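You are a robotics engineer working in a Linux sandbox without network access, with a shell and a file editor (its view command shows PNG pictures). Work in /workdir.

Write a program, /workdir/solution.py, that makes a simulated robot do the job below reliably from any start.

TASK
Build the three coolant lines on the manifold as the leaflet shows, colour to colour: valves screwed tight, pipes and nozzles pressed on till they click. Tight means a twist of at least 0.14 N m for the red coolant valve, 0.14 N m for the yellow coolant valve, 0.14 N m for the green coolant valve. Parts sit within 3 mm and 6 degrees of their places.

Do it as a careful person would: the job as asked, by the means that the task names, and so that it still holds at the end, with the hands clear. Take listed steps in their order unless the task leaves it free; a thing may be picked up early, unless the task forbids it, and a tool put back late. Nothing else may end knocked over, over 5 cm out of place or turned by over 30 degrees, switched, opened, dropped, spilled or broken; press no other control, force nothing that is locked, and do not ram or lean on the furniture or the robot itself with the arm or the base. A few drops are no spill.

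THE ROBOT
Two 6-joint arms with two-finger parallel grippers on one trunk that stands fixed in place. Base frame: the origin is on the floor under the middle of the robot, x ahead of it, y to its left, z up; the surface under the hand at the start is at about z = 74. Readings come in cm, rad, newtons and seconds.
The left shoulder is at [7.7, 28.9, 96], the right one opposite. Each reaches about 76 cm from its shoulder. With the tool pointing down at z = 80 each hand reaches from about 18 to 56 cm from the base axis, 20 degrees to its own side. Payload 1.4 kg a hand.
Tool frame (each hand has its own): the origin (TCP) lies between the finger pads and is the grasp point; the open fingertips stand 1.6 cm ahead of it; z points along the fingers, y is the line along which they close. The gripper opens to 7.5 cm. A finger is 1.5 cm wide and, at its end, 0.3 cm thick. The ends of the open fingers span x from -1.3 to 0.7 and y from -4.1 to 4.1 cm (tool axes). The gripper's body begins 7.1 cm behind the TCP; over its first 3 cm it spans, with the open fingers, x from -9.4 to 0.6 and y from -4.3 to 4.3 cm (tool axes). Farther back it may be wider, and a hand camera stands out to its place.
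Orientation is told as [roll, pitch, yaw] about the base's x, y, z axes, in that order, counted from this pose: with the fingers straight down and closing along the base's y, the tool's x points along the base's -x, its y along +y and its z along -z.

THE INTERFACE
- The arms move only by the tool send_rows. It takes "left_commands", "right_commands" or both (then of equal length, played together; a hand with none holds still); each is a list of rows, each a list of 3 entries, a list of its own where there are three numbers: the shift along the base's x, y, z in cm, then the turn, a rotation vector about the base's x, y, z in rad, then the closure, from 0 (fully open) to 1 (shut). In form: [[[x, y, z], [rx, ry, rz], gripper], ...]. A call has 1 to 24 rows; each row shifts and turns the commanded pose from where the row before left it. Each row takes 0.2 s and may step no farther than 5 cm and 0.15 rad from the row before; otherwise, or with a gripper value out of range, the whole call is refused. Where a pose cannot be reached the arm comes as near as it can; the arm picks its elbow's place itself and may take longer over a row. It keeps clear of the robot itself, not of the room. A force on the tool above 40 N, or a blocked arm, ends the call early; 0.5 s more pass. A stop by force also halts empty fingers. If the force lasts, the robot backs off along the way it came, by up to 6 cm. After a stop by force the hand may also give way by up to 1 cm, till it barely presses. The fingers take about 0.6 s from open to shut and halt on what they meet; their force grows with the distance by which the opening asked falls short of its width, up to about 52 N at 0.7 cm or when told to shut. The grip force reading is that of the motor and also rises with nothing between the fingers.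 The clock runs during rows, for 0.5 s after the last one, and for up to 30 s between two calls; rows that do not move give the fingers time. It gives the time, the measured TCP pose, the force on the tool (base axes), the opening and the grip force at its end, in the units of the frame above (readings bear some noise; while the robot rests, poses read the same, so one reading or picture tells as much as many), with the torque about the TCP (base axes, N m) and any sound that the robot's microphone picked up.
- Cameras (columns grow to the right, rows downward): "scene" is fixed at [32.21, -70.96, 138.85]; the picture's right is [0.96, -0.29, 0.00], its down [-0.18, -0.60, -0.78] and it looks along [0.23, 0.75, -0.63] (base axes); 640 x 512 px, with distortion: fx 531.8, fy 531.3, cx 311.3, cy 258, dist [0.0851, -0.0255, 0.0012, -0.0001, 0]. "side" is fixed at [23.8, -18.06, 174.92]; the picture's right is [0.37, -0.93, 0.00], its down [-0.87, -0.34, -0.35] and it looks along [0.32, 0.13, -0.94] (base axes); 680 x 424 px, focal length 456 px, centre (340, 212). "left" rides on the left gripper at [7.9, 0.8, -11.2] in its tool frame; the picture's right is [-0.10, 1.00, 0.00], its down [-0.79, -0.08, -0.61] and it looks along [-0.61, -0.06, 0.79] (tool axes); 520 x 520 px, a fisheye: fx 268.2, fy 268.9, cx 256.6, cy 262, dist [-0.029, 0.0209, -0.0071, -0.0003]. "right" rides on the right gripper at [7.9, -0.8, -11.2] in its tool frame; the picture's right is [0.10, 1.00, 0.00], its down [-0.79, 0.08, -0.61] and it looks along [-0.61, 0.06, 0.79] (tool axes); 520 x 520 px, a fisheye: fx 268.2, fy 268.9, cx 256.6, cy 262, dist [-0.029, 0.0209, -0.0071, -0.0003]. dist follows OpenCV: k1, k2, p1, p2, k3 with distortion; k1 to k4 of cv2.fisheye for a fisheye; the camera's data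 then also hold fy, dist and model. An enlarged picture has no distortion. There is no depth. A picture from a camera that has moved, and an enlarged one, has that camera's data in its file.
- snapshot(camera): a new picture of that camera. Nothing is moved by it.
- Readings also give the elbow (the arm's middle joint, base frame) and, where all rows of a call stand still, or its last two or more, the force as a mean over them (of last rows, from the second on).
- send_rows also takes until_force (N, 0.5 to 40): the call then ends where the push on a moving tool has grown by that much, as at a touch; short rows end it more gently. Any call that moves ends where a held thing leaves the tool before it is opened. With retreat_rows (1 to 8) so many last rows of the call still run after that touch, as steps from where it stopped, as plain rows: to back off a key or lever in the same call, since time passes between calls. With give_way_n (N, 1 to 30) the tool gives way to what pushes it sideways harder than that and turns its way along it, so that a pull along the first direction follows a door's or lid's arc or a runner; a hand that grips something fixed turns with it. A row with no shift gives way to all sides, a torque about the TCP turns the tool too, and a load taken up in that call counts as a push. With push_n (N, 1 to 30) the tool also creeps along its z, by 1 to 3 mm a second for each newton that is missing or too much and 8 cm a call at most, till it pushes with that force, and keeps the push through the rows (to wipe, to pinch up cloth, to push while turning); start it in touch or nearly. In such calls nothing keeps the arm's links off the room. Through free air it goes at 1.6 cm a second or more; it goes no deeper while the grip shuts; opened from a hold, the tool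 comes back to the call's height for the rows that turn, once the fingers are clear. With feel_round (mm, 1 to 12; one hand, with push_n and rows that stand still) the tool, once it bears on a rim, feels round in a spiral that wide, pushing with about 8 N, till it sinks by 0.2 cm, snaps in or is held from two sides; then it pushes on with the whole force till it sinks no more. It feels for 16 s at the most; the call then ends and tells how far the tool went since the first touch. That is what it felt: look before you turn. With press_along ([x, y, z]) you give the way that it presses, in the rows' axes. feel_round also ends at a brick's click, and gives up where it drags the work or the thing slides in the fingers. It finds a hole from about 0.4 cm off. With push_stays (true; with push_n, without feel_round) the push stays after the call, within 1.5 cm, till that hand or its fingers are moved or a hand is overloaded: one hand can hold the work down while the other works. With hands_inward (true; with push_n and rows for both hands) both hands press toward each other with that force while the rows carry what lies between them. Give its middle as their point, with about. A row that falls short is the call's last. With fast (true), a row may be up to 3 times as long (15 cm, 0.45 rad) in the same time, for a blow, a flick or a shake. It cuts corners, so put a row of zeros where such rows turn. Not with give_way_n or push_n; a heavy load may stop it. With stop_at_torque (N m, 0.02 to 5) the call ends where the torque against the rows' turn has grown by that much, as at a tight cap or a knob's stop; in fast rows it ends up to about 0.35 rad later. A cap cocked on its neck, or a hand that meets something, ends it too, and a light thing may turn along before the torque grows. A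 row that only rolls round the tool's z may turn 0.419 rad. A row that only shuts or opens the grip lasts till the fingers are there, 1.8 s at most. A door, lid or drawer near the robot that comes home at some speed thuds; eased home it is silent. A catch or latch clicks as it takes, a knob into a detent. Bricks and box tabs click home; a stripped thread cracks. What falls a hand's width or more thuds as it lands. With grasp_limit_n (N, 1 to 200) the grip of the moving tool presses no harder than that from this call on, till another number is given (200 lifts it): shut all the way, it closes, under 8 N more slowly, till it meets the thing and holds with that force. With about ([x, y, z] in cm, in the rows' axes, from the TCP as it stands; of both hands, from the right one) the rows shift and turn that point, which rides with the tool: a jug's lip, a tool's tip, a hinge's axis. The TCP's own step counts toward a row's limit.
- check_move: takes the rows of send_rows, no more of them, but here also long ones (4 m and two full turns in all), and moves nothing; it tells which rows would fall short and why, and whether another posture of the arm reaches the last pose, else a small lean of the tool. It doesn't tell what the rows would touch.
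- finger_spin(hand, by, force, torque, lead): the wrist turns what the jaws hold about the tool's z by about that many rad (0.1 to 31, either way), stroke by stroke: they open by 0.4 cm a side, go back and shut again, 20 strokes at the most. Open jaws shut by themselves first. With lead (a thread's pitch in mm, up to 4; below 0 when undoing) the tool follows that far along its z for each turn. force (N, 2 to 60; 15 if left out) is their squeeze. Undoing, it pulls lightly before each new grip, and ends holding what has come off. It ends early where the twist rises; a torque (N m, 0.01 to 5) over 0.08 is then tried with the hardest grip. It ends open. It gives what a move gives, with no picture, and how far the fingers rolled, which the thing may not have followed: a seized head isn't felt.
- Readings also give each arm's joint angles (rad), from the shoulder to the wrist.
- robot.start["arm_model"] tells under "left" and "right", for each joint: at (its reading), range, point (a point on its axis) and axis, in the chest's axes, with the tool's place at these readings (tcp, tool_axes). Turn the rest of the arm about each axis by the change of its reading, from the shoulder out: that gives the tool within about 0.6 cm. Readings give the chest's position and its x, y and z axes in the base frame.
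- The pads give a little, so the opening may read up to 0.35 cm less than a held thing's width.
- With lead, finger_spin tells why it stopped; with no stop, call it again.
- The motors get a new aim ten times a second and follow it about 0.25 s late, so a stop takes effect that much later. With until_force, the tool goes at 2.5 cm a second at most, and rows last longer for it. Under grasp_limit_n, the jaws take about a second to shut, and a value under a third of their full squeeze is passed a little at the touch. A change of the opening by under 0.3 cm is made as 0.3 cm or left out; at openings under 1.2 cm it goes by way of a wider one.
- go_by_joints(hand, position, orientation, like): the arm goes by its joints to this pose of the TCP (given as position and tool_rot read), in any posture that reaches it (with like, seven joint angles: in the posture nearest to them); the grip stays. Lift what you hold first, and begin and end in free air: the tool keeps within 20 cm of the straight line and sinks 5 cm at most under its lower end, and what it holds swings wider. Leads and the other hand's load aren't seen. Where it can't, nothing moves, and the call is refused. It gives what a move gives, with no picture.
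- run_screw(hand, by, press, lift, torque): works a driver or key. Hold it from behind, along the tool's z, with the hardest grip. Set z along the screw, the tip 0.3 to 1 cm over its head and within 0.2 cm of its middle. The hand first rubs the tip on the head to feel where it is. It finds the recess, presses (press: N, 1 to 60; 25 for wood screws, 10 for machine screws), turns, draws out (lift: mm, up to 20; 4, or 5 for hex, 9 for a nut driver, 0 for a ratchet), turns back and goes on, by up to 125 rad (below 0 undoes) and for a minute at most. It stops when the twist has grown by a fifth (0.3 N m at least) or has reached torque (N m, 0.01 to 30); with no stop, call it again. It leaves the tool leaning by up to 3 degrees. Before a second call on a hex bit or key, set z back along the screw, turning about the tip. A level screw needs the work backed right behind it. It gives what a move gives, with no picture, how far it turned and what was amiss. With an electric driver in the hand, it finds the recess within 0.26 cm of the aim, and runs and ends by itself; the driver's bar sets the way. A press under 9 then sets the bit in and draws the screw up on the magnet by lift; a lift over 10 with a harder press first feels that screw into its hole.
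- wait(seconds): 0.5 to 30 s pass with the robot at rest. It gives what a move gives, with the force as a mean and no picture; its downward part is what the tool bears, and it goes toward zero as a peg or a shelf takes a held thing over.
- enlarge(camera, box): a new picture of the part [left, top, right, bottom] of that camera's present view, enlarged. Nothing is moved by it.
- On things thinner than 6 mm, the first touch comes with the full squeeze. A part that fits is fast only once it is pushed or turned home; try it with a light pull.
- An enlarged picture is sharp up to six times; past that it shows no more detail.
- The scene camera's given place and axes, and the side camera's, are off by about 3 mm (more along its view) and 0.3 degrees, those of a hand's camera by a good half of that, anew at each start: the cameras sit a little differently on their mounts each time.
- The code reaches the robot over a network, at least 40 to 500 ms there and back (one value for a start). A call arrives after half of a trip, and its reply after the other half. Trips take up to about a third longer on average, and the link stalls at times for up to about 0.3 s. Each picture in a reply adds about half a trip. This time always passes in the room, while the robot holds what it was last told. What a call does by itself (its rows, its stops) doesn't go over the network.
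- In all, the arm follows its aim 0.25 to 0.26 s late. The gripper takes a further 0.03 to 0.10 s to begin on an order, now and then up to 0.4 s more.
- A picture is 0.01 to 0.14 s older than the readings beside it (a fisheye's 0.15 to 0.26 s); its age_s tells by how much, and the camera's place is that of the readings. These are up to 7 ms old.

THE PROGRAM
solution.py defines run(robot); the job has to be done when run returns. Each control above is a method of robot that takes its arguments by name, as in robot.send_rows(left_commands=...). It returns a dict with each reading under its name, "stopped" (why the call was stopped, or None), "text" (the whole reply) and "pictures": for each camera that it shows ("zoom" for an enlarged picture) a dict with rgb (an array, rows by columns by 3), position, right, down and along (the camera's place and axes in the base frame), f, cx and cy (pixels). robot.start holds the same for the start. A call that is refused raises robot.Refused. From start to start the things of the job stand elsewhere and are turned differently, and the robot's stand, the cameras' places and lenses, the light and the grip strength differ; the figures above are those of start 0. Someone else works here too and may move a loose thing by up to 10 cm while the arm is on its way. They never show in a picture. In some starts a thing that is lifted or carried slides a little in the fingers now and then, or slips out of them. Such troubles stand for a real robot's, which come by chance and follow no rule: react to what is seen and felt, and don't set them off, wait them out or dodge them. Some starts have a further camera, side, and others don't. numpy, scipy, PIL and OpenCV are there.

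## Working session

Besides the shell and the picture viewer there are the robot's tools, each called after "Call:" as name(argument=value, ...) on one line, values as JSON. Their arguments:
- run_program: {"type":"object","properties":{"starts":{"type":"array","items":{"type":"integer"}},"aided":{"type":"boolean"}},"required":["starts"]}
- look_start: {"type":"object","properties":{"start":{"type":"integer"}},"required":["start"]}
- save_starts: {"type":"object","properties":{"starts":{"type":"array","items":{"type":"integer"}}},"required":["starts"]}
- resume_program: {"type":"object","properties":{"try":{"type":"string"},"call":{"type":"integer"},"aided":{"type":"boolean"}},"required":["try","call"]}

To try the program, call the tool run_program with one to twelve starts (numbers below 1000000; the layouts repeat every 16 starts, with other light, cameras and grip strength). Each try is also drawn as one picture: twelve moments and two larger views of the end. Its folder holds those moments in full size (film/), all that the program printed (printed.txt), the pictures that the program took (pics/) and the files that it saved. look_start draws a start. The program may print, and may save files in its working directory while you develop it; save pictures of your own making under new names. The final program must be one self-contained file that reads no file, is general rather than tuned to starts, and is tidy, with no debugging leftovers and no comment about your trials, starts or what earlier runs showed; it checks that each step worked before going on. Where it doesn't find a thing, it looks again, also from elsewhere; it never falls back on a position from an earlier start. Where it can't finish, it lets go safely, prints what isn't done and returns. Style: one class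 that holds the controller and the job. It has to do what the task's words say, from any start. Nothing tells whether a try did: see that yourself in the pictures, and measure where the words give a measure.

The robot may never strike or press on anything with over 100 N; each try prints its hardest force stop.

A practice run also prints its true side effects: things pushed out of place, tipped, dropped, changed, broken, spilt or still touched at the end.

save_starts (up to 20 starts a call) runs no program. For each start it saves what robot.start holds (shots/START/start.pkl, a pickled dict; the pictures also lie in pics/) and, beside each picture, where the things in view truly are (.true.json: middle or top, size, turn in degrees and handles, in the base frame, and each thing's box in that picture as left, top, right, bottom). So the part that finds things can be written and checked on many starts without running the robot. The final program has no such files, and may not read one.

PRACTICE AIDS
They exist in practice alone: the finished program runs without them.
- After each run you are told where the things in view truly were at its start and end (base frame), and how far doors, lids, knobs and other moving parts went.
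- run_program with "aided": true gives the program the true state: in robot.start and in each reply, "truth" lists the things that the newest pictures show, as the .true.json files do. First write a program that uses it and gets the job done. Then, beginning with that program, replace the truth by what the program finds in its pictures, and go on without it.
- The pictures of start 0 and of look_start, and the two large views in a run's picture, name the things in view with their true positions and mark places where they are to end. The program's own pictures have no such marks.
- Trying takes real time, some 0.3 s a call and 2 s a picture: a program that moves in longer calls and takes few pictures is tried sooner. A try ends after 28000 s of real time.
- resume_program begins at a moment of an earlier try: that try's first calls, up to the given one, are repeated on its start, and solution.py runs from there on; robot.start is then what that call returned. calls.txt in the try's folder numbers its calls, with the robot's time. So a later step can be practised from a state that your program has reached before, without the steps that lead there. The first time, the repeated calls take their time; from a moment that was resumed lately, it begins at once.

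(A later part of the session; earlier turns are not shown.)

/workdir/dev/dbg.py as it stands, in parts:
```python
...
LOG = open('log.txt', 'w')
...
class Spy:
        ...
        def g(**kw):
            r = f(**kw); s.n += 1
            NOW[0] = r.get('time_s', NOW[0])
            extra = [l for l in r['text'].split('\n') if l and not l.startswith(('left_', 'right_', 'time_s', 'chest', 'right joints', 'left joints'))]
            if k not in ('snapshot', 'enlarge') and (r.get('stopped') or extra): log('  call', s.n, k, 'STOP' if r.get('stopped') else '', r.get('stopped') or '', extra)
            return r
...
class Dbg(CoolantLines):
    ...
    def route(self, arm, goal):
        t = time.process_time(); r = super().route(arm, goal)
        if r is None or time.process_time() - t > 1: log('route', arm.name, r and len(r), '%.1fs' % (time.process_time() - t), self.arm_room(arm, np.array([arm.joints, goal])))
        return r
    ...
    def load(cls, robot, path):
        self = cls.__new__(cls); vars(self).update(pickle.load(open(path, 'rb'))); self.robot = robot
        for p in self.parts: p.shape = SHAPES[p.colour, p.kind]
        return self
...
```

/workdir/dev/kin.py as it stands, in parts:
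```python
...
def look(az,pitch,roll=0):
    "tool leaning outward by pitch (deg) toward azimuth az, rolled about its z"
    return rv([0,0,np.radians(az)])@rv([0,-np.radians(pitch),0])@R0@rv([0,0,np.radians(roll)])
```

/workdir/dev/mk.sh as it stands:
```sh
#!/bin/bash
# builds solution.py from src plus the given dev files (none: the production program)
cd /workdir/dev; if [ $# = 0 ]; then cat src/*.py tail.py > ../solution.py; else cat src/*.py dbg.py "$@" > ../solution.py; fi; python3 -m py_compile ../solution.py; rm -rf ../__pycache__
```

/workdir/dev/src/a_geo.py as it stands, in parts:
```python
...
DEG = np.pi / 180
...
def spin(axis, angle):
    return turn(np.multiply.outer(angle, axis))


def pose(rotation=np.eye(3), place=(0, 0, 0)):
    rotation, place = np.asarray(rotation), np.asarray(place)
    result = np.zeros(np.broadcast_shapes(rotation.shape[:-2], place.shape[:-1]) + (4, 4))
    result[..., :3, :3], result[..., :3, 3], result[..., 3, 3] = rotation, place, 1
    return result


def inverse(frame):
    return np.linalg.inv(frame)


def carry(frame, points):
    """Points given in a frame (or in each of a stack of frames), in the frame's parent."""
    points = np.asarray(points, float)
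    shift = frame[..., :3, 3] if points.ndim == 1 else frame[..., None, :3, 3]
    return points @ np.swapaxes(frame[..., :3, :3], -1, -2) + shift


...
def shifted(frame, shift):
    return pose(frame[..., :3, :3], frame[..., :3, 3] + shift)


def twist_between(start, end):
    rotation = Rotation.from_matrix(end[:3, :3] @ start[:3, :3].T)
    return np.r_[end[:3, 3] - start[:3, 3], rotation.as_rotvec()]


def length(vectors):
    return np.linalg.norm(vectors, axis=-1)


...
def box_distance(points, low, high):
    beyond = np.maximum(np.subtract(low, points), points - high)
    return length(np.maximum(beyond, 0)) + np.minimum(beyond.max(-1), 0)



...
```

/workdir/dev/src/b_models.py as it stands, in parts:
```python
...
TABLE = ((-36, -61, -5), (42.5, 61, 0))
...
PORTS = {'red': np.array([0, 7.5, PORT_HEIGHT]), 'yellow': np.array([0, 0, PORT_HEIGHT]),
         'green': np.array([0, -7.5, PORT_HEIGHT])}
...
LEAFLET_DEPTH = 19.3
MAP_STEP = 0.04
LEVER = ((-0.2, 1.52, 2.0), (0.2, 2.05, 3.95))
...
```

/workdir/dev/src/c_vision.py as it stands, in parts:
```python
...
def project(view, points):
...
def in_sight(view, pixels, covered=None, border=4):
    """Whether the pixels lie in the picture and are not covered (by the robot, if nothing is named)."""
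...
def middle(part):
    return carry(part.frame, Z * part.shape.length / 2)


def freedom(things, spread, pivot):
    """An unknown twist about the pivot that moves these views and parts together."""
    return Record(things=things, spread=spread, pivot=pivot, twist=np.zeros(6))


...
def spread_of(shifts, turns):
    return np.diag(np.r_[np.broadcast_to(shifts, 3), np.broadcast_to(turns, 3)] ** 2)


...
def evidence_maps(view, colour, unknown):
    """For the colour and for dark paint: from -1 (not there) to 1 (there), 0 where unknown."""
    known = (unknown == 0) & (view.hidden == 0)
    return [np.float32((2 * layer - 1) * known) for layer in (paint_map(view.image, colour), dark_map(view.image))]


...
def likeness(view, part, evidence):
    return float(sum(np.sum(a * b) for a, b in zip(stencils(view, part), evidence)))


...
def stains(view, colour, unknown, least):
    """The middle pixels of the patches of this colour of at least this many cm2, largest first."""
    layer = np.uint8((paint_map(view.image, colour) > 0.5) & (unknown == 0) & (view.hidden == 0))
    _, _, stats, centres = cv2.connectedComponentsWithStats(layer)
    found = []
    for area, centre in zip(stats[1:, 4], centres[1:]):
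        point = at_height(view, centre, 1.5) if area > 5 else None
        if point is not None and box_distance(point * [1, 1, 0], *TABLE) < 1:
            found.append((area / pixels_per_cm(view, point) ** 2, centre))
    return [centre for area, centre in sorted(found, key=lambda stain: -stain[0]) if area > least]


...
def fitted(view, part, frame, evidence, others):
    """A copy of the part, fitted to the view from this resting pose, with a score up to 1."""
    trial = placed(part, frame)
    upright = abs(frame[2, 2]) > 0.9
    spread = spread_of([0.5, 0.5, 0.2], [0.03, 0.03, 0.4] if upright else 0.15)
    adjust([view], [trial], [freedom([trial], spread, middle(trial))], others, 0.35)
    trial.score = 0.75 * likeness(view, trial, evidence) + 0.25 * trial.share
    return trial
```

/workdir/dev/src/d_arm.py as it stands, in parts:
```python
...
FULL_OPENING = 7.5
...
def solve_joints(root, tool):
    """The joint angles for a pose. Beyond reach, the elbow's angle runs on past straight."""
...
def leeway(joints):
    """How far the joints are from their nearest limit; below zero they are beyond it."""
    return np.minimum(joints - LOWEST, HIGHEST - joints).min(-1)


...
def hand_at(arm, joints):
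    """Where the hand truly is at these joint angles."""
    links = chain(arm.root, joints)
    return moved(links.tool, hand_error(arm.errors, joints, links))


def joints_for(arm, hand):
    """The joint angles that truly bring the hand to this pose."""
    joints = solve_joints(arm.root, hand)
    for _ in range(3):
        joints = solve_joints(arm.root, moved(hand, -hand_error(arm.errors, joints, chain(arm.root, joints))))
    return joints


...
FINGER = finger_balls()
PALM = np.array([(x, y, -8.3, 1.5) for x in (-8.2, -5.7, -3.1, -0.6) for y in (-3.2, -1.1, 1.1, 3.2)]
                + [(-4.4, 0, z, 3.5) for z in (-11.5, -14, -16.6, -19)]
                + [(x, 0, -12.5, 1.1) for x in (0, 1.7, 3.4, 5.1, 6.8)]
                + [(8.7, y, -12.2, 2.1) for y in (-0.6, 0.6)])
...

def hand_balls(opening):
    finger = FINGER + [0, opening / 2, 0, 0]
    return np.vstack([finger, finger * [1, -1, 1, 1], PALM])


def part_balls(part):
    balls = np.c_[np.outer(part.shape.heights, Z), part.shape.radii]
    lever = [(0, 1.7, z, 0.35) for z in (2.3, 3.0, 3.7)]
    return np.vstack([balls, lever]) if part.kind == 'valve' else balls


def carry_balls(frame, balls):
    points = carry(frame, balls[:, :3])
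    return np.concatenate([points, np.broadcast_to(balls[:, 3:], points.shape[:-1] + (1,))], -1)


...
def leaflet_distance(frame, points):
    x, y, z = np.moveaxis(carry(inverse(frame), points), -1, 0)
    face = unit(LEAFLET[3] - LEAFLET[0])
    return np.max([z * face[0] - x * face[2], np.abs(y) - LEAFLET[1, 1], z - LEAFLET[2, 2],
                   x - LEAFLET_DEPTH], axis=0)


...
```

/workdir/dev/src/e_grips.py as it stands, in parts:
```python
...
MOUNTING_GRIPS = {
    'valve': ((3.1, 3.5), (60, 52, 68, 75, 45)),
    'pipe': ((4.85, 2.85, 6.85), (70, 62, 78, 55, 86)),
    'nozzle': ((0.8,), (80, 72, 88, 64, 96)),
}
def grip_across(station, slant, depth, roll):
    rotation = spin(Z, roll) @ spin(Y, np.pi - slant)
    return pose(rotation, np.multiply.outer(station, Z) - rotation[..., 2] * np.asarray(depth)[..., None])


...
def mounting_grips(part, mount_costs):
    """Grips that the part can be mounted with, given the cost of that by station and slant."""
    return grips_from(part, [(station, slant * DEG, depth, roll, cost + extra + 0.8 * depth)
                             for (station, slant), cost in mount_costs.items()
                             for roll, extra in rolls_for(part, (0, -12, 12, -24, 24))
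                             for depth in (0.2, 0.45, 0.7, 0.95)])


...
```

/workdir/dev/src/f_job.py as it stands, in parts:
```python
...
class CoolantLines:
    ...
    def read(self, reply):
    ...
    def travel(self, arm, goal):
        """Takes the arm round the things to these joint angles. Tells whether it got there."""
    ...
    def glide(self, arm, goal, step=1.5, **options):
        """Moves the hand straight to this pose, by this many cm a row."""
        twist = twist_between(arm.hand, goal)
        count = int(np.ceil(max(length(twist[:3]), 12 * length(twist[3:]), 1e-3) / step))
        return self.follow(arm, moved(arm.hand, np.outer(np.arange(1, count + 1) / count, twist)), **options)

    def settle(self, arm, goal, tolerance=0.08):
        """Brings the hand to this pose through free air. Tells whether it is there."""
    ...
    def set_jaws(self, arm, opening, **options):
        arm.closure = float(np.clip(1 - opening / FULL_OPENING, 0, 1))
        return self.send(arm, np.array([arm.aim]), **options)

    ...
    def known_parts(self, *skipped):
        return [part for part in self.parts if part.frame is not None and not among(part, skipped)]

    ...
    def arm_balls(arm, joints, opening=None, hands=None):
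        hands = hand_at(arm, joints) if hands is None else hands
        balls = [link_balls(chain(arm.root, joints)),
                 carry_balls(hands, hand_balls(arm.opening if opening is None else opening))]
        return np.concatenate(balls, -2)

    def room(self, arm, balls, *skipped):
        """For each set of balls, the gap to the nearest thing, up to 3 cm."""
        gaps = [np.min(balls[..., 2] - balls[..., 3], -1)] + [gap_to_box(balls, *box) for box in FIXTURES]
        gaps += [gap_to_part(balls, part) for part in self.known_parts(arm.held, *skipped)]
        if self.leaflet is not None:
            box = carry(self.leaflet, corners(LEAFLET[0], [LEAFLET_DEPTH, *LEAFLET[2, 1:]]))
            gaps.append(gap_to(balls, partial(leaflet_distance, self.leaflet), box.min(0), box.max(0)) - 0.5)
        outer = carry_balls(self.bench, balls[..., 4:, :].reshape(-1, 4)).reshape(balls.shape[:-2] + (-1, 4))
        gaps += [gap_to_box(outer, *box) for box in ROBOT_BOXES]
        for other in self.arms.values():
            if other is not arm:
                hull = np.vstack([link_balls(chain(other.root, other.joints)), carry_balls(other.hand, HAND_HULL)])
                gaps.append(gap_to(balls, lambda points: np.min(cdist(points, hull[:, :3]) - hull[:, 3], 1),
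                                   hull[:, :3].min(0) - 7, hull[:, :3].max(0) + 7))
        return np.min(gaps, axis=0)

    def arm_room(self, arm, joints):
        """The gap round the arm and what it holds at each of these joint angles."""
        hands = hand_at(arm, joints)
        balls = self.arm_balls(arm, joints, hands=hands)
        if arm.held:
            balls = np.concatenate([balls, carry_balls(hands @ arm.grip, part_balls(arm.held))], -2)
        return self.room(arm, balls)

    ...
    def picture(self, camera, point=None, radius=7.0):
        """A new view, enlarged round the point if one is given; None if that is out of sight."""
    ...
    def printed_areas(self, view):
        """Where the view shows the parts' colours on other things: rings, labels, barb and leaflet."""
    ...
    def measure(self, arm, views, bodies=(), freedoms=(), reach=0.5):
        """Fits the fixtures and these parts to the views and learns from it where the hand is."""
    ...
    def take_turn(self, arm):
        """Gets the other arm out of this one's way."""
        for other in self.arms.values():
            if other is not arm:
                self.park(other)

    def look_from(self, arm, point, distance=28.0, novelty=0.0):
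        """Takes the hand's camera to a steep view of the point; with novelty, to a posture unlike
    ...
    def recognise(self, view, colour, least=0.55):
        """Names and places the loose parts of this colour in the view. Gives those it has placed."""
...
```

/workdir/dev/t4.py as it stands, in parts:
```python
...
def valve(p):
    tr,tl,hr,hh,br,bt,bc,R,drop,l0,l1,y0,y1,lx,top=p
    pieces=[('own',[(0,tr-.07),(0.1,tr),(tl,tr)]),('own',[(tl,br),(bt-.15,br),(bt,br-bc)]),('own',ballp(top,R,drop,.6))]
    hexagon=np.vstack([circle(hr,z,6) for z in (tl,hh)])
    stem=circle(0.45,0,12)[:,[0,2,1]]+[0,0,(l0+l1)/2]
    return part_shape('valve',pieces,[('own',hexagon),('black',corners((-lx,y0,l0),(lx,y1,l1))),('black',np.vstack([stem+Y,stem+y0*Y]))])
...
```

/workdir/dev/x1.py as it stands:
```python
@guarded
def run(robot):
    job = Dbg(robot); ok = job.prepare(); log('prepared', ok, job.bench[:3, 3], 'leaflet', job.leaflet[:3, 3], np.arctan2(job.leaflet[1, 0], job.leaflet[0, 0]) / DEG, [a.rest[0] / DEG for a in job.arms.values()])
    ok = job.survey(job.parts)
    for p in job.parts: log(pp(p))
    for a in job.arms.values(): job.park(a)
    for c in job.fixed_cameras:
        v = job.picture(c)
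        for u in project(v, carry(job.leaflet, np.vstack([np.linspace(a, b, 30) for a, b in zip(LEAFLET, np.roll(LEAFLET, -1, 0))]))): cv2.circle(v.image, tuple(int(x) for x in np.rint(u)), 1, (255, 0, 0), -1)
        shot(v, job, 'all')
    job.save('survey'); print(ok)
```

View /workdir/dev/a.png

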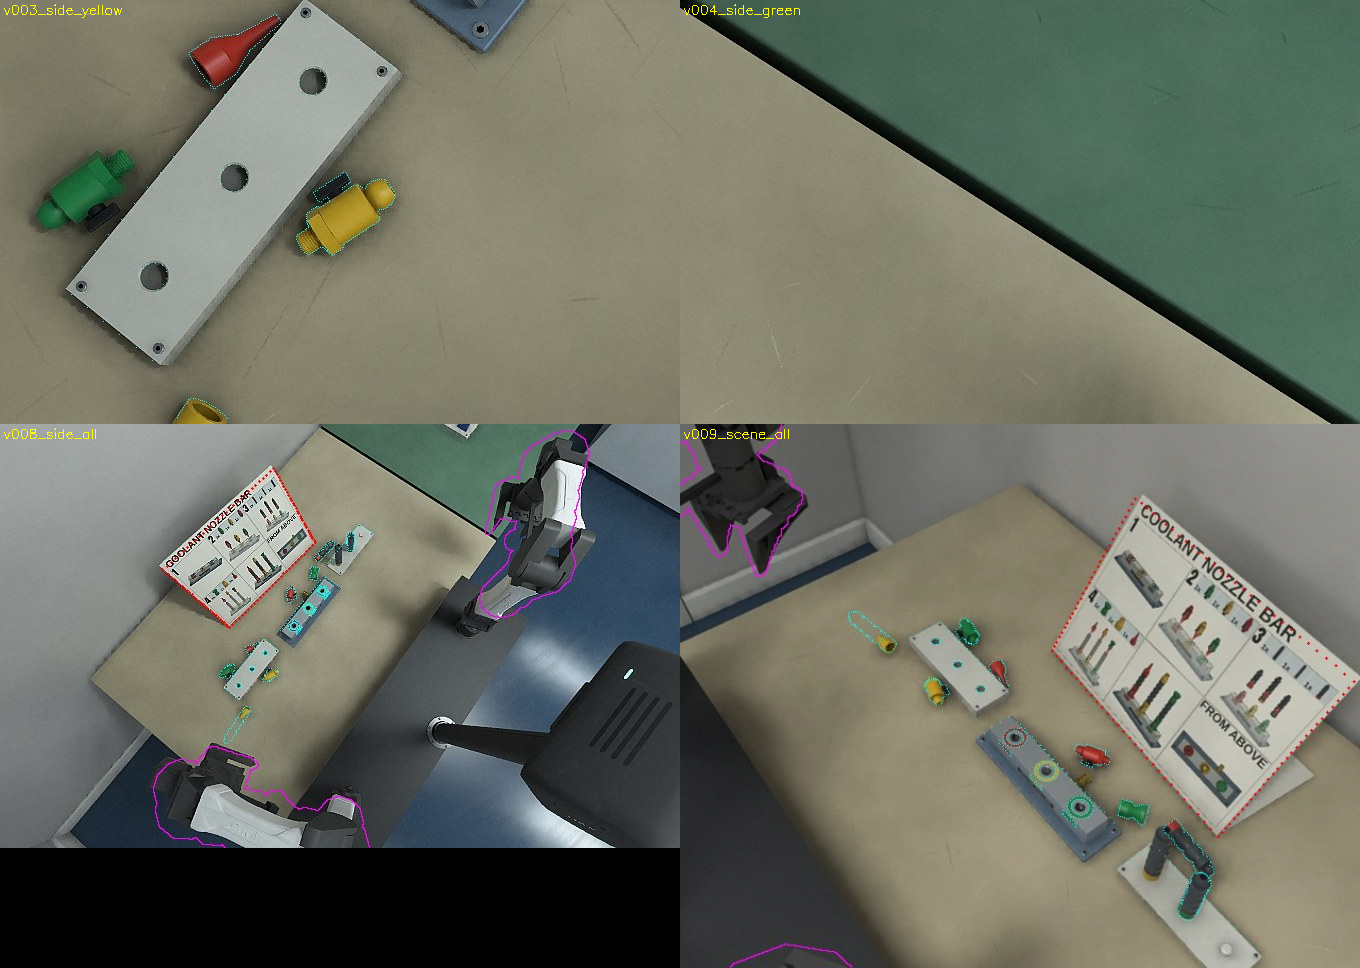

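```bash
cd /workdir/dev; cat > lib.py <<'E'
import glob,pickle,json,sys,time,os
for f in sorted(glob.glob('/workdir/dev/src/*.py')): exec(compile(open(f).read(),f,'exec'))
os.makedirs('/tmp/w',exist_ok=True); _cwd=os.getcwd(); os.chdir('/tmp/w'); exec(compile(open('/workdir/dev/dbg.py').read(),'dbg','exec')); LOG=sys.stdout
def truth(s):
    T={}
    for f in glob.glob(f'/workdir/shots/{s%16}/pics/*.true.json'):
        for t in json.load(open(f))['things']:
            n=t['name'].split(); key=({'short':'red','long':'yellow','medium':'green'}.get(n[0],n[0]),n[-1]); T[key]=t
    return T
def true_bench(s):
    t=truth(s)['yellow','pipe']; R=spin(Z,(t['yaw']+90)*DEG); return pose(R,np.r_[t['centre'][:2],74]-R@[2.5,-19.9,0])
def state(run,tag): return Dbg.load(None,glob.glob(f'/workdir/runs/{run}/state_{tag}.pkl')[0])
E
cat > t8.py <<'E'
from lib import *
job=state('007_start15','survey'); arm=job.arms['right']
def tr(arm,g): print(g,job.arm_room(arm,g[None]),job.route(arm,g)); return True
job.travel=tr
o=job.arm_room
def ar(arm,j):
    r=o(arm,j)
    if len(j)==60: print(r); b=job.arm_balls(arm,j[0]); print(j[0],hand_at(arm,j[0])[:3,3]); print(np.array([job.room(arm,b[[0,1,2,3,i]][None])[0] for i in range(len(b))]))
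    return r
job.arm_room=ar
print(job.look_from(arm,0*X))
E
python3 t8.py
```

```text
[2.5  2.5  2.5  2.5  2.5  2.5  2.5  2.5  2.5  2.5  2.5  2.5  2.5  2.5  2.5  2.5  2.5  2.5  2.5  2.5  2.5  2.5  2.5  2.5  2.5  2.5  2.5  2.5  2.5  2.5  2.5  2.5  2.5  2.5  2.5  2.5  2.5  2.5  2.5
 2.5  2.5  2.5  2.5  2.5  2.5  2.5  2.5  2.5  2.5  2.5  2.5  2.5  2.5  2.5  2.5  2.5  0.76 2.5  2.5  2.5 ]
[ 0.79  1.    1.01  1.12  0.58 -1.08] [-2.31  2.25 12.18]
[2.5 2.5 2.5 2.5 2.5 2.5 2.5 2.5 2.5 2.5 2.5 2.5 2.5 2.5 2.5 2.5 2.5 2.5 2.5 2.5 2.5 2.5 2.5 2.5 2.5 2.5 2.5 2.5 2.5 2.5 2.5 2.5 2.5 2.5 2.5 2.5 2.5 2.5 2.5 2.5 2.5 2.5 2.5 2.5 2.5 2.5 2.5 2.5 2.5
 2.5 2.5 2.5 2.5 2.5 2.5 2.5 2.5 2.5 2.5 2.5 2.5 2.5 2.5 2.5 2.5 2.5 2.5 2.5 2.5 2.5 2.5 2.5 2.5 2.5 2.5 2.5 2.5 2.5 2.5 2.5 2.5 2.5 2.5 2.5 2.5 2.5 2.5 2.5 2.5 2.5 2.5 2.5 2.5 2.5 2.5 2.5 2.5 2.5
 2.5 2.5 2.5 2.5 2.5 2.5 2.5 2.5 2.5 2.5 2.5 2.5 2.5 2.5 2.5 2.5 2.5 2.5 2.5 2.5 2.5 2.5 2.5 2.5 2.5 2.5 2.5 2.5 2.5 2.5]
False
```

```bash
cd /workdir/dev; cat > ed.py <<'E'
def sub(f,a,b,n=1):
    p='/workdir/dev/'+(f if '/' in f or f in('dbg.py',) else 'src/'+f); s=open(p).read()
    assert s.count(a)>=1,('missing',f,a[:60])
    assert n==0 or s.count(a)==n,('count',s.count(a),f,a[:60])
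    open(p,'w').write(s.replace(a,b))
def between(f,a,b,new):
    p='/workdir/dev/src/'+f; s=open(p).read(); i=s.index(a); j=s.index(b,i+1) if b else len(s)
    open(p,'w').write(s[:i]+new+s[j:])
E
python3 - <<'E'
from ed import *
sub('f_job.py',"box.min(0), box.max(0)) - 0.5)","box.min(0), box.max(0)))")
sub('d_arm.py',"x - LEAFLET_DEPTH], axis=0)","x - LEAFLET_DEPTH], axis=0) - 0.5")
sub('f_job.py',"np.min(balls[..., 2] - balls[..., 3], -1)]","np.min(balls[..., 2] - balls[..., 3], -1) + 0.3]")
sub('c_vision.py',"key=lambda stain: -stain[0]) if area > least]","key=lambda stain: -stain[0]) if least < area < 35]")
sub('c_vision.py',"box_distance(point * [1, 1, 0], *TABLE) < 1:","box_distance(point * [1, 1, 0] - 2.5 * Z, *TABLE) < -0.5:")
sub('c_vision.py',"""    trial.score = 0.75 * likeness(view, trial, evidence) + 0.25 * trial.share
""","""    axis = project(view, carry(trial.frame, np.outer(trial.shape.heights, Z)))
    trial.score = ((0.75 * likeness(view, trial, evidence) + 0.25 * trial.share)
                   * in_sight(view, axis, 0 * view.hidden).mean())
""")
between('d_arm.py',"def hand_balls","def part_balls(",'''def hand_balls(opening):
    finger = FINGER + np.multiply.outer(opening, [0, 0.5, 0, 0])[..., None, :]
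    return np.concatenate([finger, finger * [1, -1, 1, 1], np.broadcast_to(PALM, finger.shape[:-2] + PALM.shape)], -2)


''')
sub('d_arm.py',"""    points = carry(frame, balls[:, :3])
    return np.concatenate([points, np.broadcast_to(balls[:, 3:], points""","""    points = carry(frame, balls[..., :3])
    return np.concatenate([points, np.broadcast_to(balls[..., 3:], points""")
sub('b_models.py',"MAP_STEP = 0.04","THREAD_LENGTH = 1.1\nSOCKET_DEPTH = 1.3\nMAP_STEP = 0.04")
E
cat > src/g_job.py <<'E'

    # ------------------------------------------------------------ planning

    def part(self, colour, kind):
        return next(part for part in self.parts if (part.colour, part.kind) == (colour, kind))

    def support(self, part):
        """The part that this one is pressed on; None for a valve."""
        return self.part(part.colour, KINDS[KINDS.index(part.kind) - 1]) if part.kind != 'valve' else None

    def seat(self, part):
        """Where the part's foot belongs."""
        below = self.support(part)
        if below is None:
            return PORTS[part.colour] - THREAD_LENGTH * Z
        return carry(below.frame, (below.shape.length - SOCKET_DEPTH) * Z)

    def posture_costs(self, arm, hands, openings, *skipped):
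        """For each pose of the hand, a cost that grows as joints near their limits or the arm nears
        things; infinite where it can't be."""
        costs = np.full(len(hands), np.inf)
        near = leeway(solve_joints(arm.root, hands)) > -0.15
        if near.any():
            joints = joints_for(arm, hands[near])
            free = leeway(joints)
            gaps = self.room(arm, self.arm_balls(arm, joints, np.broadcast_to(openings, len(hands))[near], hands[near]),
                             *skipped)
            costs[near] = np.where((free > 0.03) & (gaps > 0.15),
                                   5 * np.maximum(0.3 - free, 0) + 6 * np.maximum(0.55 - gaps, 0)
                                   + 0.5 * np.maximum(1.2 - gaps, 0), np.inf)
        return costs

    def mounting_poses(self, arm, part, grip, opening):
        """The part's seated poses, turned all round the upright, and their costs with this grip."""
        seats = pose(spin(Z, np.arange(0, 360, 10) * DEG), self.seat(part))
        hands = seats @ grip
        costs = np.maximum(self.posture_costs(arm, hands, opening + 1, part),
                           self.posture_costs(arm, shifted(hands, 3.5 * Z), opening + 1, part))
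        return seats, costs + 0.8 * np.abs(solve_joints(arm.root, hands)[:, 5])

    def mounting_costs(self, arm, part):
        stations, slants = MOUNTING_GRIPS[part.kind]
        costs = {(station, slant): 0.25 * i + 0.25 * j + self.mounting_poses(
            arm, part, grip_across(station, slant * DEG, 0.5, 0.0), 3.0)[1].min()
                 for i, station in enumerate(stations) for j, slant in enumerate(slants)}
        return {key: cost for key, cost in costs.items() if cost < np.inf}

    def pick_plans(self, arm, part, grips):
        """The ways for the arm to take the part with these grips, best first."""
        hands, plans = part.frame @ grips.poses, []
        ways = -hands[:, :3, 2] if part.frame[2, 2] > 0.8 else np.tile(Z, (len(hands), 1))
        for spare, extra in ((1.8, 0), (0.9, 0.8)):
            openings = np.minimum(grips.widths + spare, FULL_OPENING)
            costs = grips.costs + extra + self.posture_costs(arm, hands, openings)
            for i in np.argsort(costs)[:40]:
                if costs[i] < np.inf:
                    plans.append(Record(arm=arm, hand=hands[i], way=ways[i], opening=openings[i],
                                        width=grips.widths[i], cost=costs[i]))
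        for plan in sorted(plans, key=lambda plan: plan.cost):
            approach = shifted(plan.hand, np.outer((1, 2, 3.5, 5.5), plan.way))
            if (self.posture_costs(arm, approach, plan.opening).max() < np.inf
                    and self.posture_costs(arm, plan.hand[None], plan.width, part)[0] < np.inf):
                yield plan

    def plan_mounting_pick(self, part, arms, mounting_costs):
        plans = [next(self.pick_plans(arm, part, mounting_grips(part, mounting_costs[arm.name])), None)
                 for arm in arms if mounting_costs[arm.name]]
        return min(filter(None, plans), key=lambda plan: plan.cost, default=None)

    # ------------------------------------------------------------ picking

    def check_place(self, arm, part):
        """Finds the part anew in the hand's camera. Tells whether it is still about there."""
        self.measure(arm, [self.picture(arm.name)])
        view, before = self.picture(arm.name, middle(part), part.shape.length / 2 + 3.5), part.frame
        if view is None:
            return True
        trial = fitted(view, part, before, evidence_maps(view, part.colour, self.printed_areas(view)),
                       self.known_parts(part))
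        if trial.score > 0.8:
            part.frame, part.score = trial.frame, trial.score
        else:
            part.frame = None
            self.recognise(view, part.colour)
        return part.frame is not None and length(carry(inverse(before), middle(part))[:2]) < 3

    def pick(self, part, plan, replan):
        """Takes the part and lifts it. The plan is made anew after each look. Tells whether it is held."""
        arm = plan.arm
        self.take_turn(arm)
        if not self.travel(arm, joints_for(arm, shifted(plan.hand, 5.5 * plan.way))):
            return False
        for height in (5.5, 3.0):
            self.set_jaws(arm, plan.opening)
            if height < 5:
                self.settle(arm, shifted(plan.hand, height * plan.way), 0.2)
            plan = self.check_place(arm, part) and replan(arm)
            if not plan:
                return False
            twist = twist_between(arm.hand, shifted(plan.hand, height * plan.way))
            if length(twist[3:]) > 0.5 or length(twist[:3]) > 3:
                if not self.travel(arm, joints_for(arm, shifted(plan.hand, 5.5 * plan.way))):
                    return False
        self.set_jaws(arm, plan.opening)
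        self.settle(arm, shifted(plan.hand, 2.5 * plan.way), 0.12)
        self.glide(arm, plan.hand, 0.8)
        self.glide(arm, plan.hand)
        self.set_jaws(arm, 0, grasp_limit_n=200)
        if abs(arm.opening + 0.15 - plan.width) > 0.9:
            self.set_jaws(arm, plan.opening)
            self.glide(arm, shifted(arm.hand, 5.5 * plan.way))
            return False
        arm.held, part.holder, arm.grip = part, arm.name, inverse(plan.hand) @ part.frame
        arm.held_width = arm.opening
        self.glide(arm, shifted(arm.hand, 4 * Z), 1.0)
        return self.measure_grip(arm, 1.0)

    def measure_grip(self, arm, doubt, support=None):
        """Measures how the part lies in the fingers, with this much (cm) doubt. Tells whether it
        is still held."""
        part = arm.held
        point = middle(part) if part.kind != 'pipe' else carry(part.frame, 3 * Z)
        views = [self.picture(arm.name), self.picture(arm.name, point, 6.5)]
        views += [self.picture(camera, point, 8) for camera in self.fixed_cameras]
        axes = block_diag(arm.hand[:3, :3], arm.hand[:3, :3])
        spread = axes @ spread_of(doubt * np.array([0.35, 0.2, 0.35]), doubt * np.array([4, 8, 4]) * DEG) @ axes.T
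        freedoms = [freedom([part], spread, arm.hand[:3, 3])]
        if support is not None:
            freedoms.append(freedom([support], spread_of(0.02, 1 * DEG), support.frame[:3, 3]))
        self.measure(arm, list(filter(None, views)), [part] + [support] * bool(support), freedoms, 0.3 + 0.4 * doubt)
        return part.share > 0.3 and arm.opening > 0.5
E
cat >> src/e_grips.py <<'E'
E
sed -i "s/^THREAD_LENGTH = 1.1/KINDS = ('valve', 'pipe', 'nozzle')\nTHREAD_LENGTH = 1.1/" src/b_models.py
cat >> dbg.py <<'E'
def pl(plan, part):
    if not plan: return None
    g = inverse(plan.hand) @ part.frame
    return '%s cost %.1f open %.1f w %.1f foot %s slant %.0f lean %.0f q %s' % (plan.arm.name, plan.cost, plan.opening, plan.width, g[:3, 3], np.arctan2(-g[0, 2], -g[2, 2]) / DEG, np.arccos(-plan.hand[2, 2]) / DEG, np.rint(joints_for(plan.arm, plan.hand) / DEG))
E
./mk.sh x1.py
```

```text
(no output)
```

Call:
run_program(starts=[0,1,2,3,4,5,6,7])

```text
start 0: the program ran to its end; ended at 69 s after 38 calls; force stops 0; side effects: none; picture: runs/008_start0/film.png
truly, at the start (base frame, cm): red coolant valve middle [71.9, 25.8, 75.2], turned 127.0 degrees; short jointed pipe middle [39.1, -28.8, 75.2], turned -160.0 degrees; red needle nozzle middle [57.2, 4.9, 74.9], turned 101.0 degrees; yellow coolant valve middle [55.7, 37.3, 75.2], turned 11.0 degrees; long jointed pipe middle [52.5, -27.4, 81.1], turned -90.0 degrees; yellow wide nozzle middle [37.1, 2.6, 75.1], turned 126.0 degrees; green coolant valve middle [49.8, 6.7, 75.2], turned -82.0 degrees; medium jointed pipe middle [52.5, -34.0, 80.1], turned -90.0 degrees; green shower nozzle middle [35.9, 9.2, 75.4], turned -53.0 degrees
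truly, at the end (base frame, cm): red coolant valve middle [71.9, 25.8, 75.2], turned 127.0 degrees; short jointed pipe middle [39.1, -28.8, 75.2], turned -160.0 degrees; red needle nozzle middle [57.2, 4.9, 74.9], turned 101.0 degrees; yellow coolant valve middle [55.7, 37.3, 75.2], turned 11.0 degrees; long jointed pipe middle [52.5, -27.4, 81.1], turned -90.0 degrees; yellow wide nozzle middle [37.1, 2.6, 75.1], turned 126.0 degrees; green coolant valve middle [49.8, 6.7, 75.2], turned -82.0 degrees; medium jointed pipe middle [52.5, -34.0, 80.1], turned -90.0 degrees; green shower nozzle middle [35.9, 9.2, 75.4], turned -53.0 degrees
True

start 1: the program ran to its end; ended at 66 s after 38 calls; force stops 0; side effects: none; picture: runs/008_start1/film.png
truly, at the start (base frame, cm): red coolant valve middle [68.0, 19.4, 75.2], turned -136.0 degrees; short jointed pipe middle [31.3, -21.7, 75.2], turned 72.0 degrees; red needle nozzle middle [48.1, 26.3, 74.9], turned 126.0 degrees; yellow coolant valve middle [60.4, -13.8, 75.2], turned 179.0 degrees; long jointed pipe middle [52.5, -27.4, 81.1], turned -90.0 degrees; yellow wide nozzle middle [55.9, 30.4, 75.1], turned 10.0 degrees; green coolant valve middle [36.7, 9.3, 75.2], turned -12.0 degrees; medium jointed pipe middle [52.5, -34.0, 80.1], turned -90.0 degrees; green shower nozzle middle [58.4, -0.1, 75.4], turned -80.0 degrees
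truly, at the end (base frame, cm): red coolant valve middle [68.0, 19.4, 75.2], turned -136.0 degrees; short jointed pipe middle [31.3, -21.7, 75.2], turned 72.0 degrees; red needle nozzle middle [48.1, 26.3, 74.9], turned 126.0 degrees; yellow coolant valve middle [60.4, -13.8, 75.2], turned 179.0 degrees; long jointed pipe middle [52.5, -27.4, 81.1], turned -90.0 degrees; yellow wide nozzle middle [55.9, 30.4, 75.1], turned 10.0 degrees; green coolant valve middle [36.7, 9.3, 75.2], turned -12.0 degrees; medium jointed pipe middle [52.5, -34.0, 80.1], turned -90.0 degrees; green shower nozzle middle [58.4, -0.1, 75.4], turned -80.0 degrees
True

start 2: the program ran to its end; ended at 84 s after 39 calls; force stops 0; side effects: none; picture: runs/008_start2/film.png
truly, at the start (base frame, cm): red coolant valve middle [46.0, 13.0, 75.2], turned 141.0 degrees; short jointed pipe middle [58.6, -22.0, 75.2], turned -162.0 degrees; red needle nozzle middle [57.5, -15.4, 74.9], turned -58.0 degrees; yellow coolant valve middle [52.7, 6.3, 75.6], turned 133.0 degrees; long jointed pipe middle [52.5, -27.4, 81.1], turned -90.0 degrees; yellow wide nozzle middle [39.7, 20.0, 75.1], turned -32.0 degrees; green coolant valve middle [40.3, -2.2, 75.2], turned 10.0 degrees; medium jointed pipe middle [52.5, -34.0, 80.1], turned -90.0 degrees; green shower nozzle middle [61.2, 22.4, 75.4], turned 179.0 degrees
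truly, at the end (base frame, cm): red coolant valve middle [46.0, 13.0, 75.2], turned 141.0 degrees; short jointed pipe middle [58.6, -22.0, 75.2], turned -162.0 degrees; red needle nozzle middle [57.5, -15.4, 74.9], turned -58.0 degrees; yellow coolant valve middle [52.7, 6.3, 75.6], turned 133.0 degrees; long jointed pipe middle [52.5, -27.4, 81.1], turned -90.0 degrees; yellow wide nozzle middle [39.7, 20.0, 75.1], turned -32.0 degrees; green coolant valve middle [40.3, -2.2, 75.2], turned 10.0 degrees; medium jointed pipe middle [52.5, -34.0, 80.1], turned -90.0 degrees; green shower nozzle middle [61.2, 22.4, 75.4], turned 179.0 degrees
True

start 3: the program ran to its end; ended at 73 s after 44 calls; force stops 0; side effects: none; picture: runs/008_start3/film.png
truly, at the start (base frame, cm): red coolant valve middle [44.3, -27.6, 75.2], turned -139.0 degrees; short jointed pipe middle [2.7, -53.1, 75.2], turned -112.0 degrees; red needle nozzle middle [48.1, 2.9, 74.9], turned 111.0 degrees; yellow coolant valve middle [58.3, -23.6, 75.2], turned -40.0 degrees; long jointed pipe middle [21.3, -53.0, 81.1], turned -135.0 degrees; yellow wide nozzle middle [42.4, -8.3, 75.1], turned 145.0 degrees; green coolant valve middle [73.6, -37.7, 75.2], turned -85.0 degrees; medium jointed pipe middle [16.6, -57.6, 80.1], turned -135.0 degrees; green shower nozzle middle [35.3, -49.9, 75.4], turned -88.0 degrees; leaflet middle [52.1, -55.4, 87.3], turned -134.0 degrees
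truly, at the end (base frame, cm): red coolant valve middle [44.3, -27.6, 75.2], turned -139.0 degrees; short jointed pipe middle [2.7, -53.1, 75.2], turned -112.0 degrees; red needle nozzle middle [48.1, 2.9, 74.9], turned 111.0 degrees; yellow coolant valve middle [58.3, -23.6, 75.2], turned -40.0 degrees; long jointed pipe middle [21.3, -53.0, 81.1], turned -135.0 degrees; yellow wide nozzle middle [42.4, -8.3, 75.1], turned 145.0 degrees; green coolant valve middle [73.6, -37.7, 75.2], turned -85.0 degrees; medium jointed pipe middle [16.6, -57.6, 80.1], turned -135.0 degrees; green shower nozzle middle [35.3, -49.9, 75.4], turned -88.0 degrees
True

start 4: the program ran to its end; ended at 67 s after 36 calls; force stops 0; side effects: none; picture: runs/008_start4/film.png
truly, at the start (base frame, cm): red coolant valve middle [71.9, 13.1, 75.2], turned 18.0 degrees; short jointed pipe middle [45.0, -58.7, 75.2], turned 107.0 degrees; red needle nozzle middle [64.0, -6.8, 74.9], turned 94.0 degrees; yellow coolant valve middle [43.7, -25.2, 75.2], turned 163.0 degrees; long jointed pipe middle [52.5, -32.4, 81.1], turned -90.0 degrees; yellow wide nozzle middle [55.6, -11.0, 75.1], turned 177.0 degrees; green coolant valve middle [54.9, 32.1, 75.2], turned 31.0 degrees; medium jointed pipe middle [52.5, -39.0, 80.1], turned -90.0 degrees; green shower nozzle middle [43.8, -11.7, 75.4], turned 62.0 degrees
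truly, at the end (base frame, cm): red coolant valve middle [71.9, 13.1, 75.2], turned 18.0 degrees; short jointed pipe middle [45.0, -58.7, 75.2], turned 107.0 degrees; red needle nozzle middle [64.0, -6.8, 74.9], turned 94.0 degrees; yellow coolant valve middle [43.7, -25.2, 75.2], turned 163.0 degrees; long jointed pipe middle [52.5, -32.4, 81.1], turned -90.0 degrees; yellow wide nozzle middle [55.6, -11.0, 75.1], turned 177.0 degrees; green coolant valve middle [54.9, 32.1, 75.2], turned 31.0 degrees; medium jointed pipe middle [52.5, -39.0, 80.1], turned -90.0 degrees; green shower nozzle middle [43.8, -11.7, 75.4], turned 62.0 degrees
True

start 5: the program ran to its end; ended at 89 s after 40 calls; force stops 0; side effects: none; picture: runs/008_start5/film.png
truly, at the start (base frame, cm): red coolant valve middle [52.7, 12.7, 77.5], turned 162.0 degrees; short jointed pipe middle [61.7, -31.5, 75.2], turned -148.0 degrees; red needle nozzle middle [63.7, -8.0, 74.9], turned 69.0 degrees; yellow coolant valve middle [39.8, 11.2, 75.2], turned 149.0 degrees; long jointed pipe middle [52.5, -27.4, 81.1], turned -90.0 degrees; yellow wide nozzle middle [56.3, -8.8, 75.1], turned -19.0 degrees; green coolant valve middle [46.6, 21.8, 75.2], turned 54.0 degrees; medium jointed pipe middle [52.5, -34.0, 80.1], turned -90.0 degrees; green shower nozzle middle [61.3, 19.5, 75.4], turned -162.0 degrees
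truly, at the end (base frame, cm): red coolant valve middle [52.7, 12.7, 77.5], turned 162.0 degrees; short jointed pipe middle [61.7, -31.5, 75.2], turned -148.0 degrees; red needle nozzle middle [63.7, -8.0, 74.9], turned 69.0 degrees; yellow coolant valve middle [39.8, 11.2, 75.2], turned 149.0 degrees; long jointed pipe middle [52.5, -27.4, 81.1], turned -90.0 degrees; yellow wide nozzle middle [56.3, -8.8, 75.1], turned -19.0 degrees; green coolant valve middle [46.6, 21.8, 75.2], turned 54.0 degrees; medium jointed pipe middle [52.5, -34.0, 80.1], turned -90.0 degrees; green shower nozzle middle [61.3, 19.5, 75.4], turned -162.0 degrees
True

start 6: the program ran to its end; ended at 70 s after 38 calls; force stops 0; side effects: none; picture: runs/008_start6/film.png
truly, at the start (base frame, cm): red coolant valve middle [64.4, 19.3, 75.2], turned -129.0 degrees; short jointed pipe middle [58.9, -30.3, 75.2], turned -55.0 degrees; red needle nozzle middle [57.2, -24.6, 74.9], turned -6.0 degrees; yellow coolant valve middle [43.7, -10.7, 75.5], turned 169.0 degrees; long jointed pipe middle [52.5, -37.4, 81.1], turned -90.0 degrees; yellow wide nozzle middle [57.5, -19.1, 75.1], turned -132.0 degrees; green coolant valve middle [36.2, 15.5, 75.2], turned 121.0 degrees; medium jointed pipe middle [52.5, -44.0, 80.1], turned -90.0 degrees; green shower nozzle middle [46.6, -0.3, 75.4], turned -131.0 degrees
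truly, at the end (base frame, cm): red coolant valve middle [64.4, 19.3, 75.2], turned -129.0 degrees; short jointed pipe middle [58.9, -30.3, 75.2], turned -55.0 degrees; red needle nozzle middle [57.2, -24.6, 74.9], turned -6.0 degrees; yellow coolant valve middle [43.7, -10.7, 75.5], turned 169.0 degrees; long jointed pipe middle [52.5, -37.4, 81.1], turned -90.0 degrees; yellow wide nozzle middle [57.5, -19.1, 75.1], turned -132.0 degrees; green coolant valve middle [36.2, 15.5, 75.2], turned 121.0 degrees; medium jointed pipe middle [52.5, -44.0, 80.1], turned -90.0 degrees; green shower nozzle middle [46.6, -0.3, 75.4], turned -131.0 degrees
True

start 7: the program ran to its end; ended at 61 s after 36 calls; force stops 0; side effects: none; picture: runs/008_start7/film.png
truly, at the start (base frame, cm): red coolant valve middle [55.0, 7.3, 75.5], turned 74.0 degrees; short jointed pipe middle [47.2, -31.1, 75.6], turned 106.0 degrees; red needle nozzle middle [34.9, 18.5, 74.9], turned -122.0 degrees; yellow coolant valve middle [79.3, 23.5, 75.2], turned -13.0 degrees; long jointed pipe middle [52.5, -27.4, 81.1], turned -90.0 degrees; yellow wide nozzle middle [68.0, 26.2, 75.1], turned -76.0 degrees; green coolant valve middle [68.6, 17.7, 75.2], turned -120.0 degrees; medium jointed pipe middle [52.5, -34.0, 80.1], turned -90.0 degrees; green shower nozzle middle [58.5, 24.9, 75.4], turned -128.0 degrees
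truly, at the end (base frame, cm): red coolant valve middle [55.0, 7.3, 75.5], turned 74.0 degrees; short jointed pipe middle [47.2, -31.1, 75.6], turned 106.0 degrees; red needle nozzle middle [34.9, 18.5, 74.9], turned -122.0 degrees; yellow coolant valve middle [79.3, 23.5, 75.2], turned -13.0 degrees; long jointed pipe middle [52.5, -27.4, 81.1], turned -90.0 degrees; yellow wide nozzle middle [68.0, 26.2, 75.1], turned -76.0 degrees; green coolant valve middle [68.6, 17.7, 75.2], turned -120.0 degrees; medium jointed pipe middle [52.5, -34.0, 80.1], turned -90.0 degrees; green shower nozzle middle [58.5, 24.9, 75.4], turned -128.0 degrees
True
```

```bash
cd /workdir/dev; cat > t9.py <<'E'
from lib import *
for d in sorted(glob.glob(f'/workdir/runs/{sys.argv[1]}_start*')):
    s=int(d.split('start')[1]); job=state(d.split('/')[-1],'survey'); T=truth(s); B=inverse(true_bench(s)); o=[]
    for p in job.parts:
        if p.frame is None: o.append('?'); continue
        e=middle(p)-carry(B,T[p.colour,p.kind]['centre']); o.append('%.1f/%+.1f/%.2f'%(length(e[:2]),e[2],p.score))
    print(s,*o,[len(a.errors.joints) for a in job.arms.values()],job.leaflet[:2,3])
E
python3 t9.py 008; grep -h measure ../runs/008_start0/log.txt ../runs/008_start3/log.txt; grep -h "call \|route" ../runs/008_start*/log.txt | grep -v SAVED
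```

```text
  37.9 measure right ['right'] True fix 173.0 0.63 hand [ 0.39 -0.82 -0.07  1.02  2.88  1.45] []
  45.3 measure right ['right'] True fix 223.0 0.93 hand [ 0.34 -0.04  0.08  0.16  0.73  0.48] []
  47.7 measure right ['right'] True fix 264.0 0.92 hand [ 0.22  0.11 -0.04  0.01 -0.42 -0.06] []
  55.7 measure left ['left'] True fix 175.0 0.83 hand [ 0.89  0.33 -0.45  3.14  0.75 -2.49] []
  61.9 measure left ['left'] True fix 188.0 0.84 hand [ 0.33 -0.02  0.31  0.36 -1.22 -0.29] []
  64.1 measure left ['left'] True fix 197.0 0.92 hand [ 0.19  0.21 -0.07  0.34  0.34 -0.54] []
  42.0 measure right ['right'] True fix 227.0 0.73 hand [-0.24  0.32 -0.02  2.19 -2.44 -0.99] []
  49.0 measure right ['right'] True fix 189.0 0.89 hand [-0.27 -0.41 -0.19  0.77 -0.68  0.32] []
  51.2 measure right ['right'] True fix 197.0 0.79 hand [-0.17 -0.08  0.07  0.01 -0.15  0.13] []
  57.8 measure left ['left'] True fix 216.0 0.85 hand [ 0.15  1.05 -0.62  1.96  1.76  0.02] []
  62.8 measure left ['left'] True fix 153.0 0.65 hand [-0.74 -0.07 -0.51  0.18  0.59 -0.95] []
  67.9 measure left ['left'] True fix 200.0 0.72 hand [-0.1  -0.11  0.21 -0.29  0.22 -0.43] []Traceback (most recent call last):
  File "/workdir/dev/t9.py", line 1, in <module>
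    from lib import *
  File "/workdir/dev/lib.py", line 2, in <module>
    for f in sorted(glob.glob('/workdir/dev/src/*.py')): exec(compile(open(f).read(),f,'exec'))
                                                              ~~~~~~~^^^^^^^^^^^^^^^^^^^^^^^^^
  File "/workdir/dev/src/g_job.py", line 4
    def part(self, colour, kind):
IndentationError: unexpected indent
```

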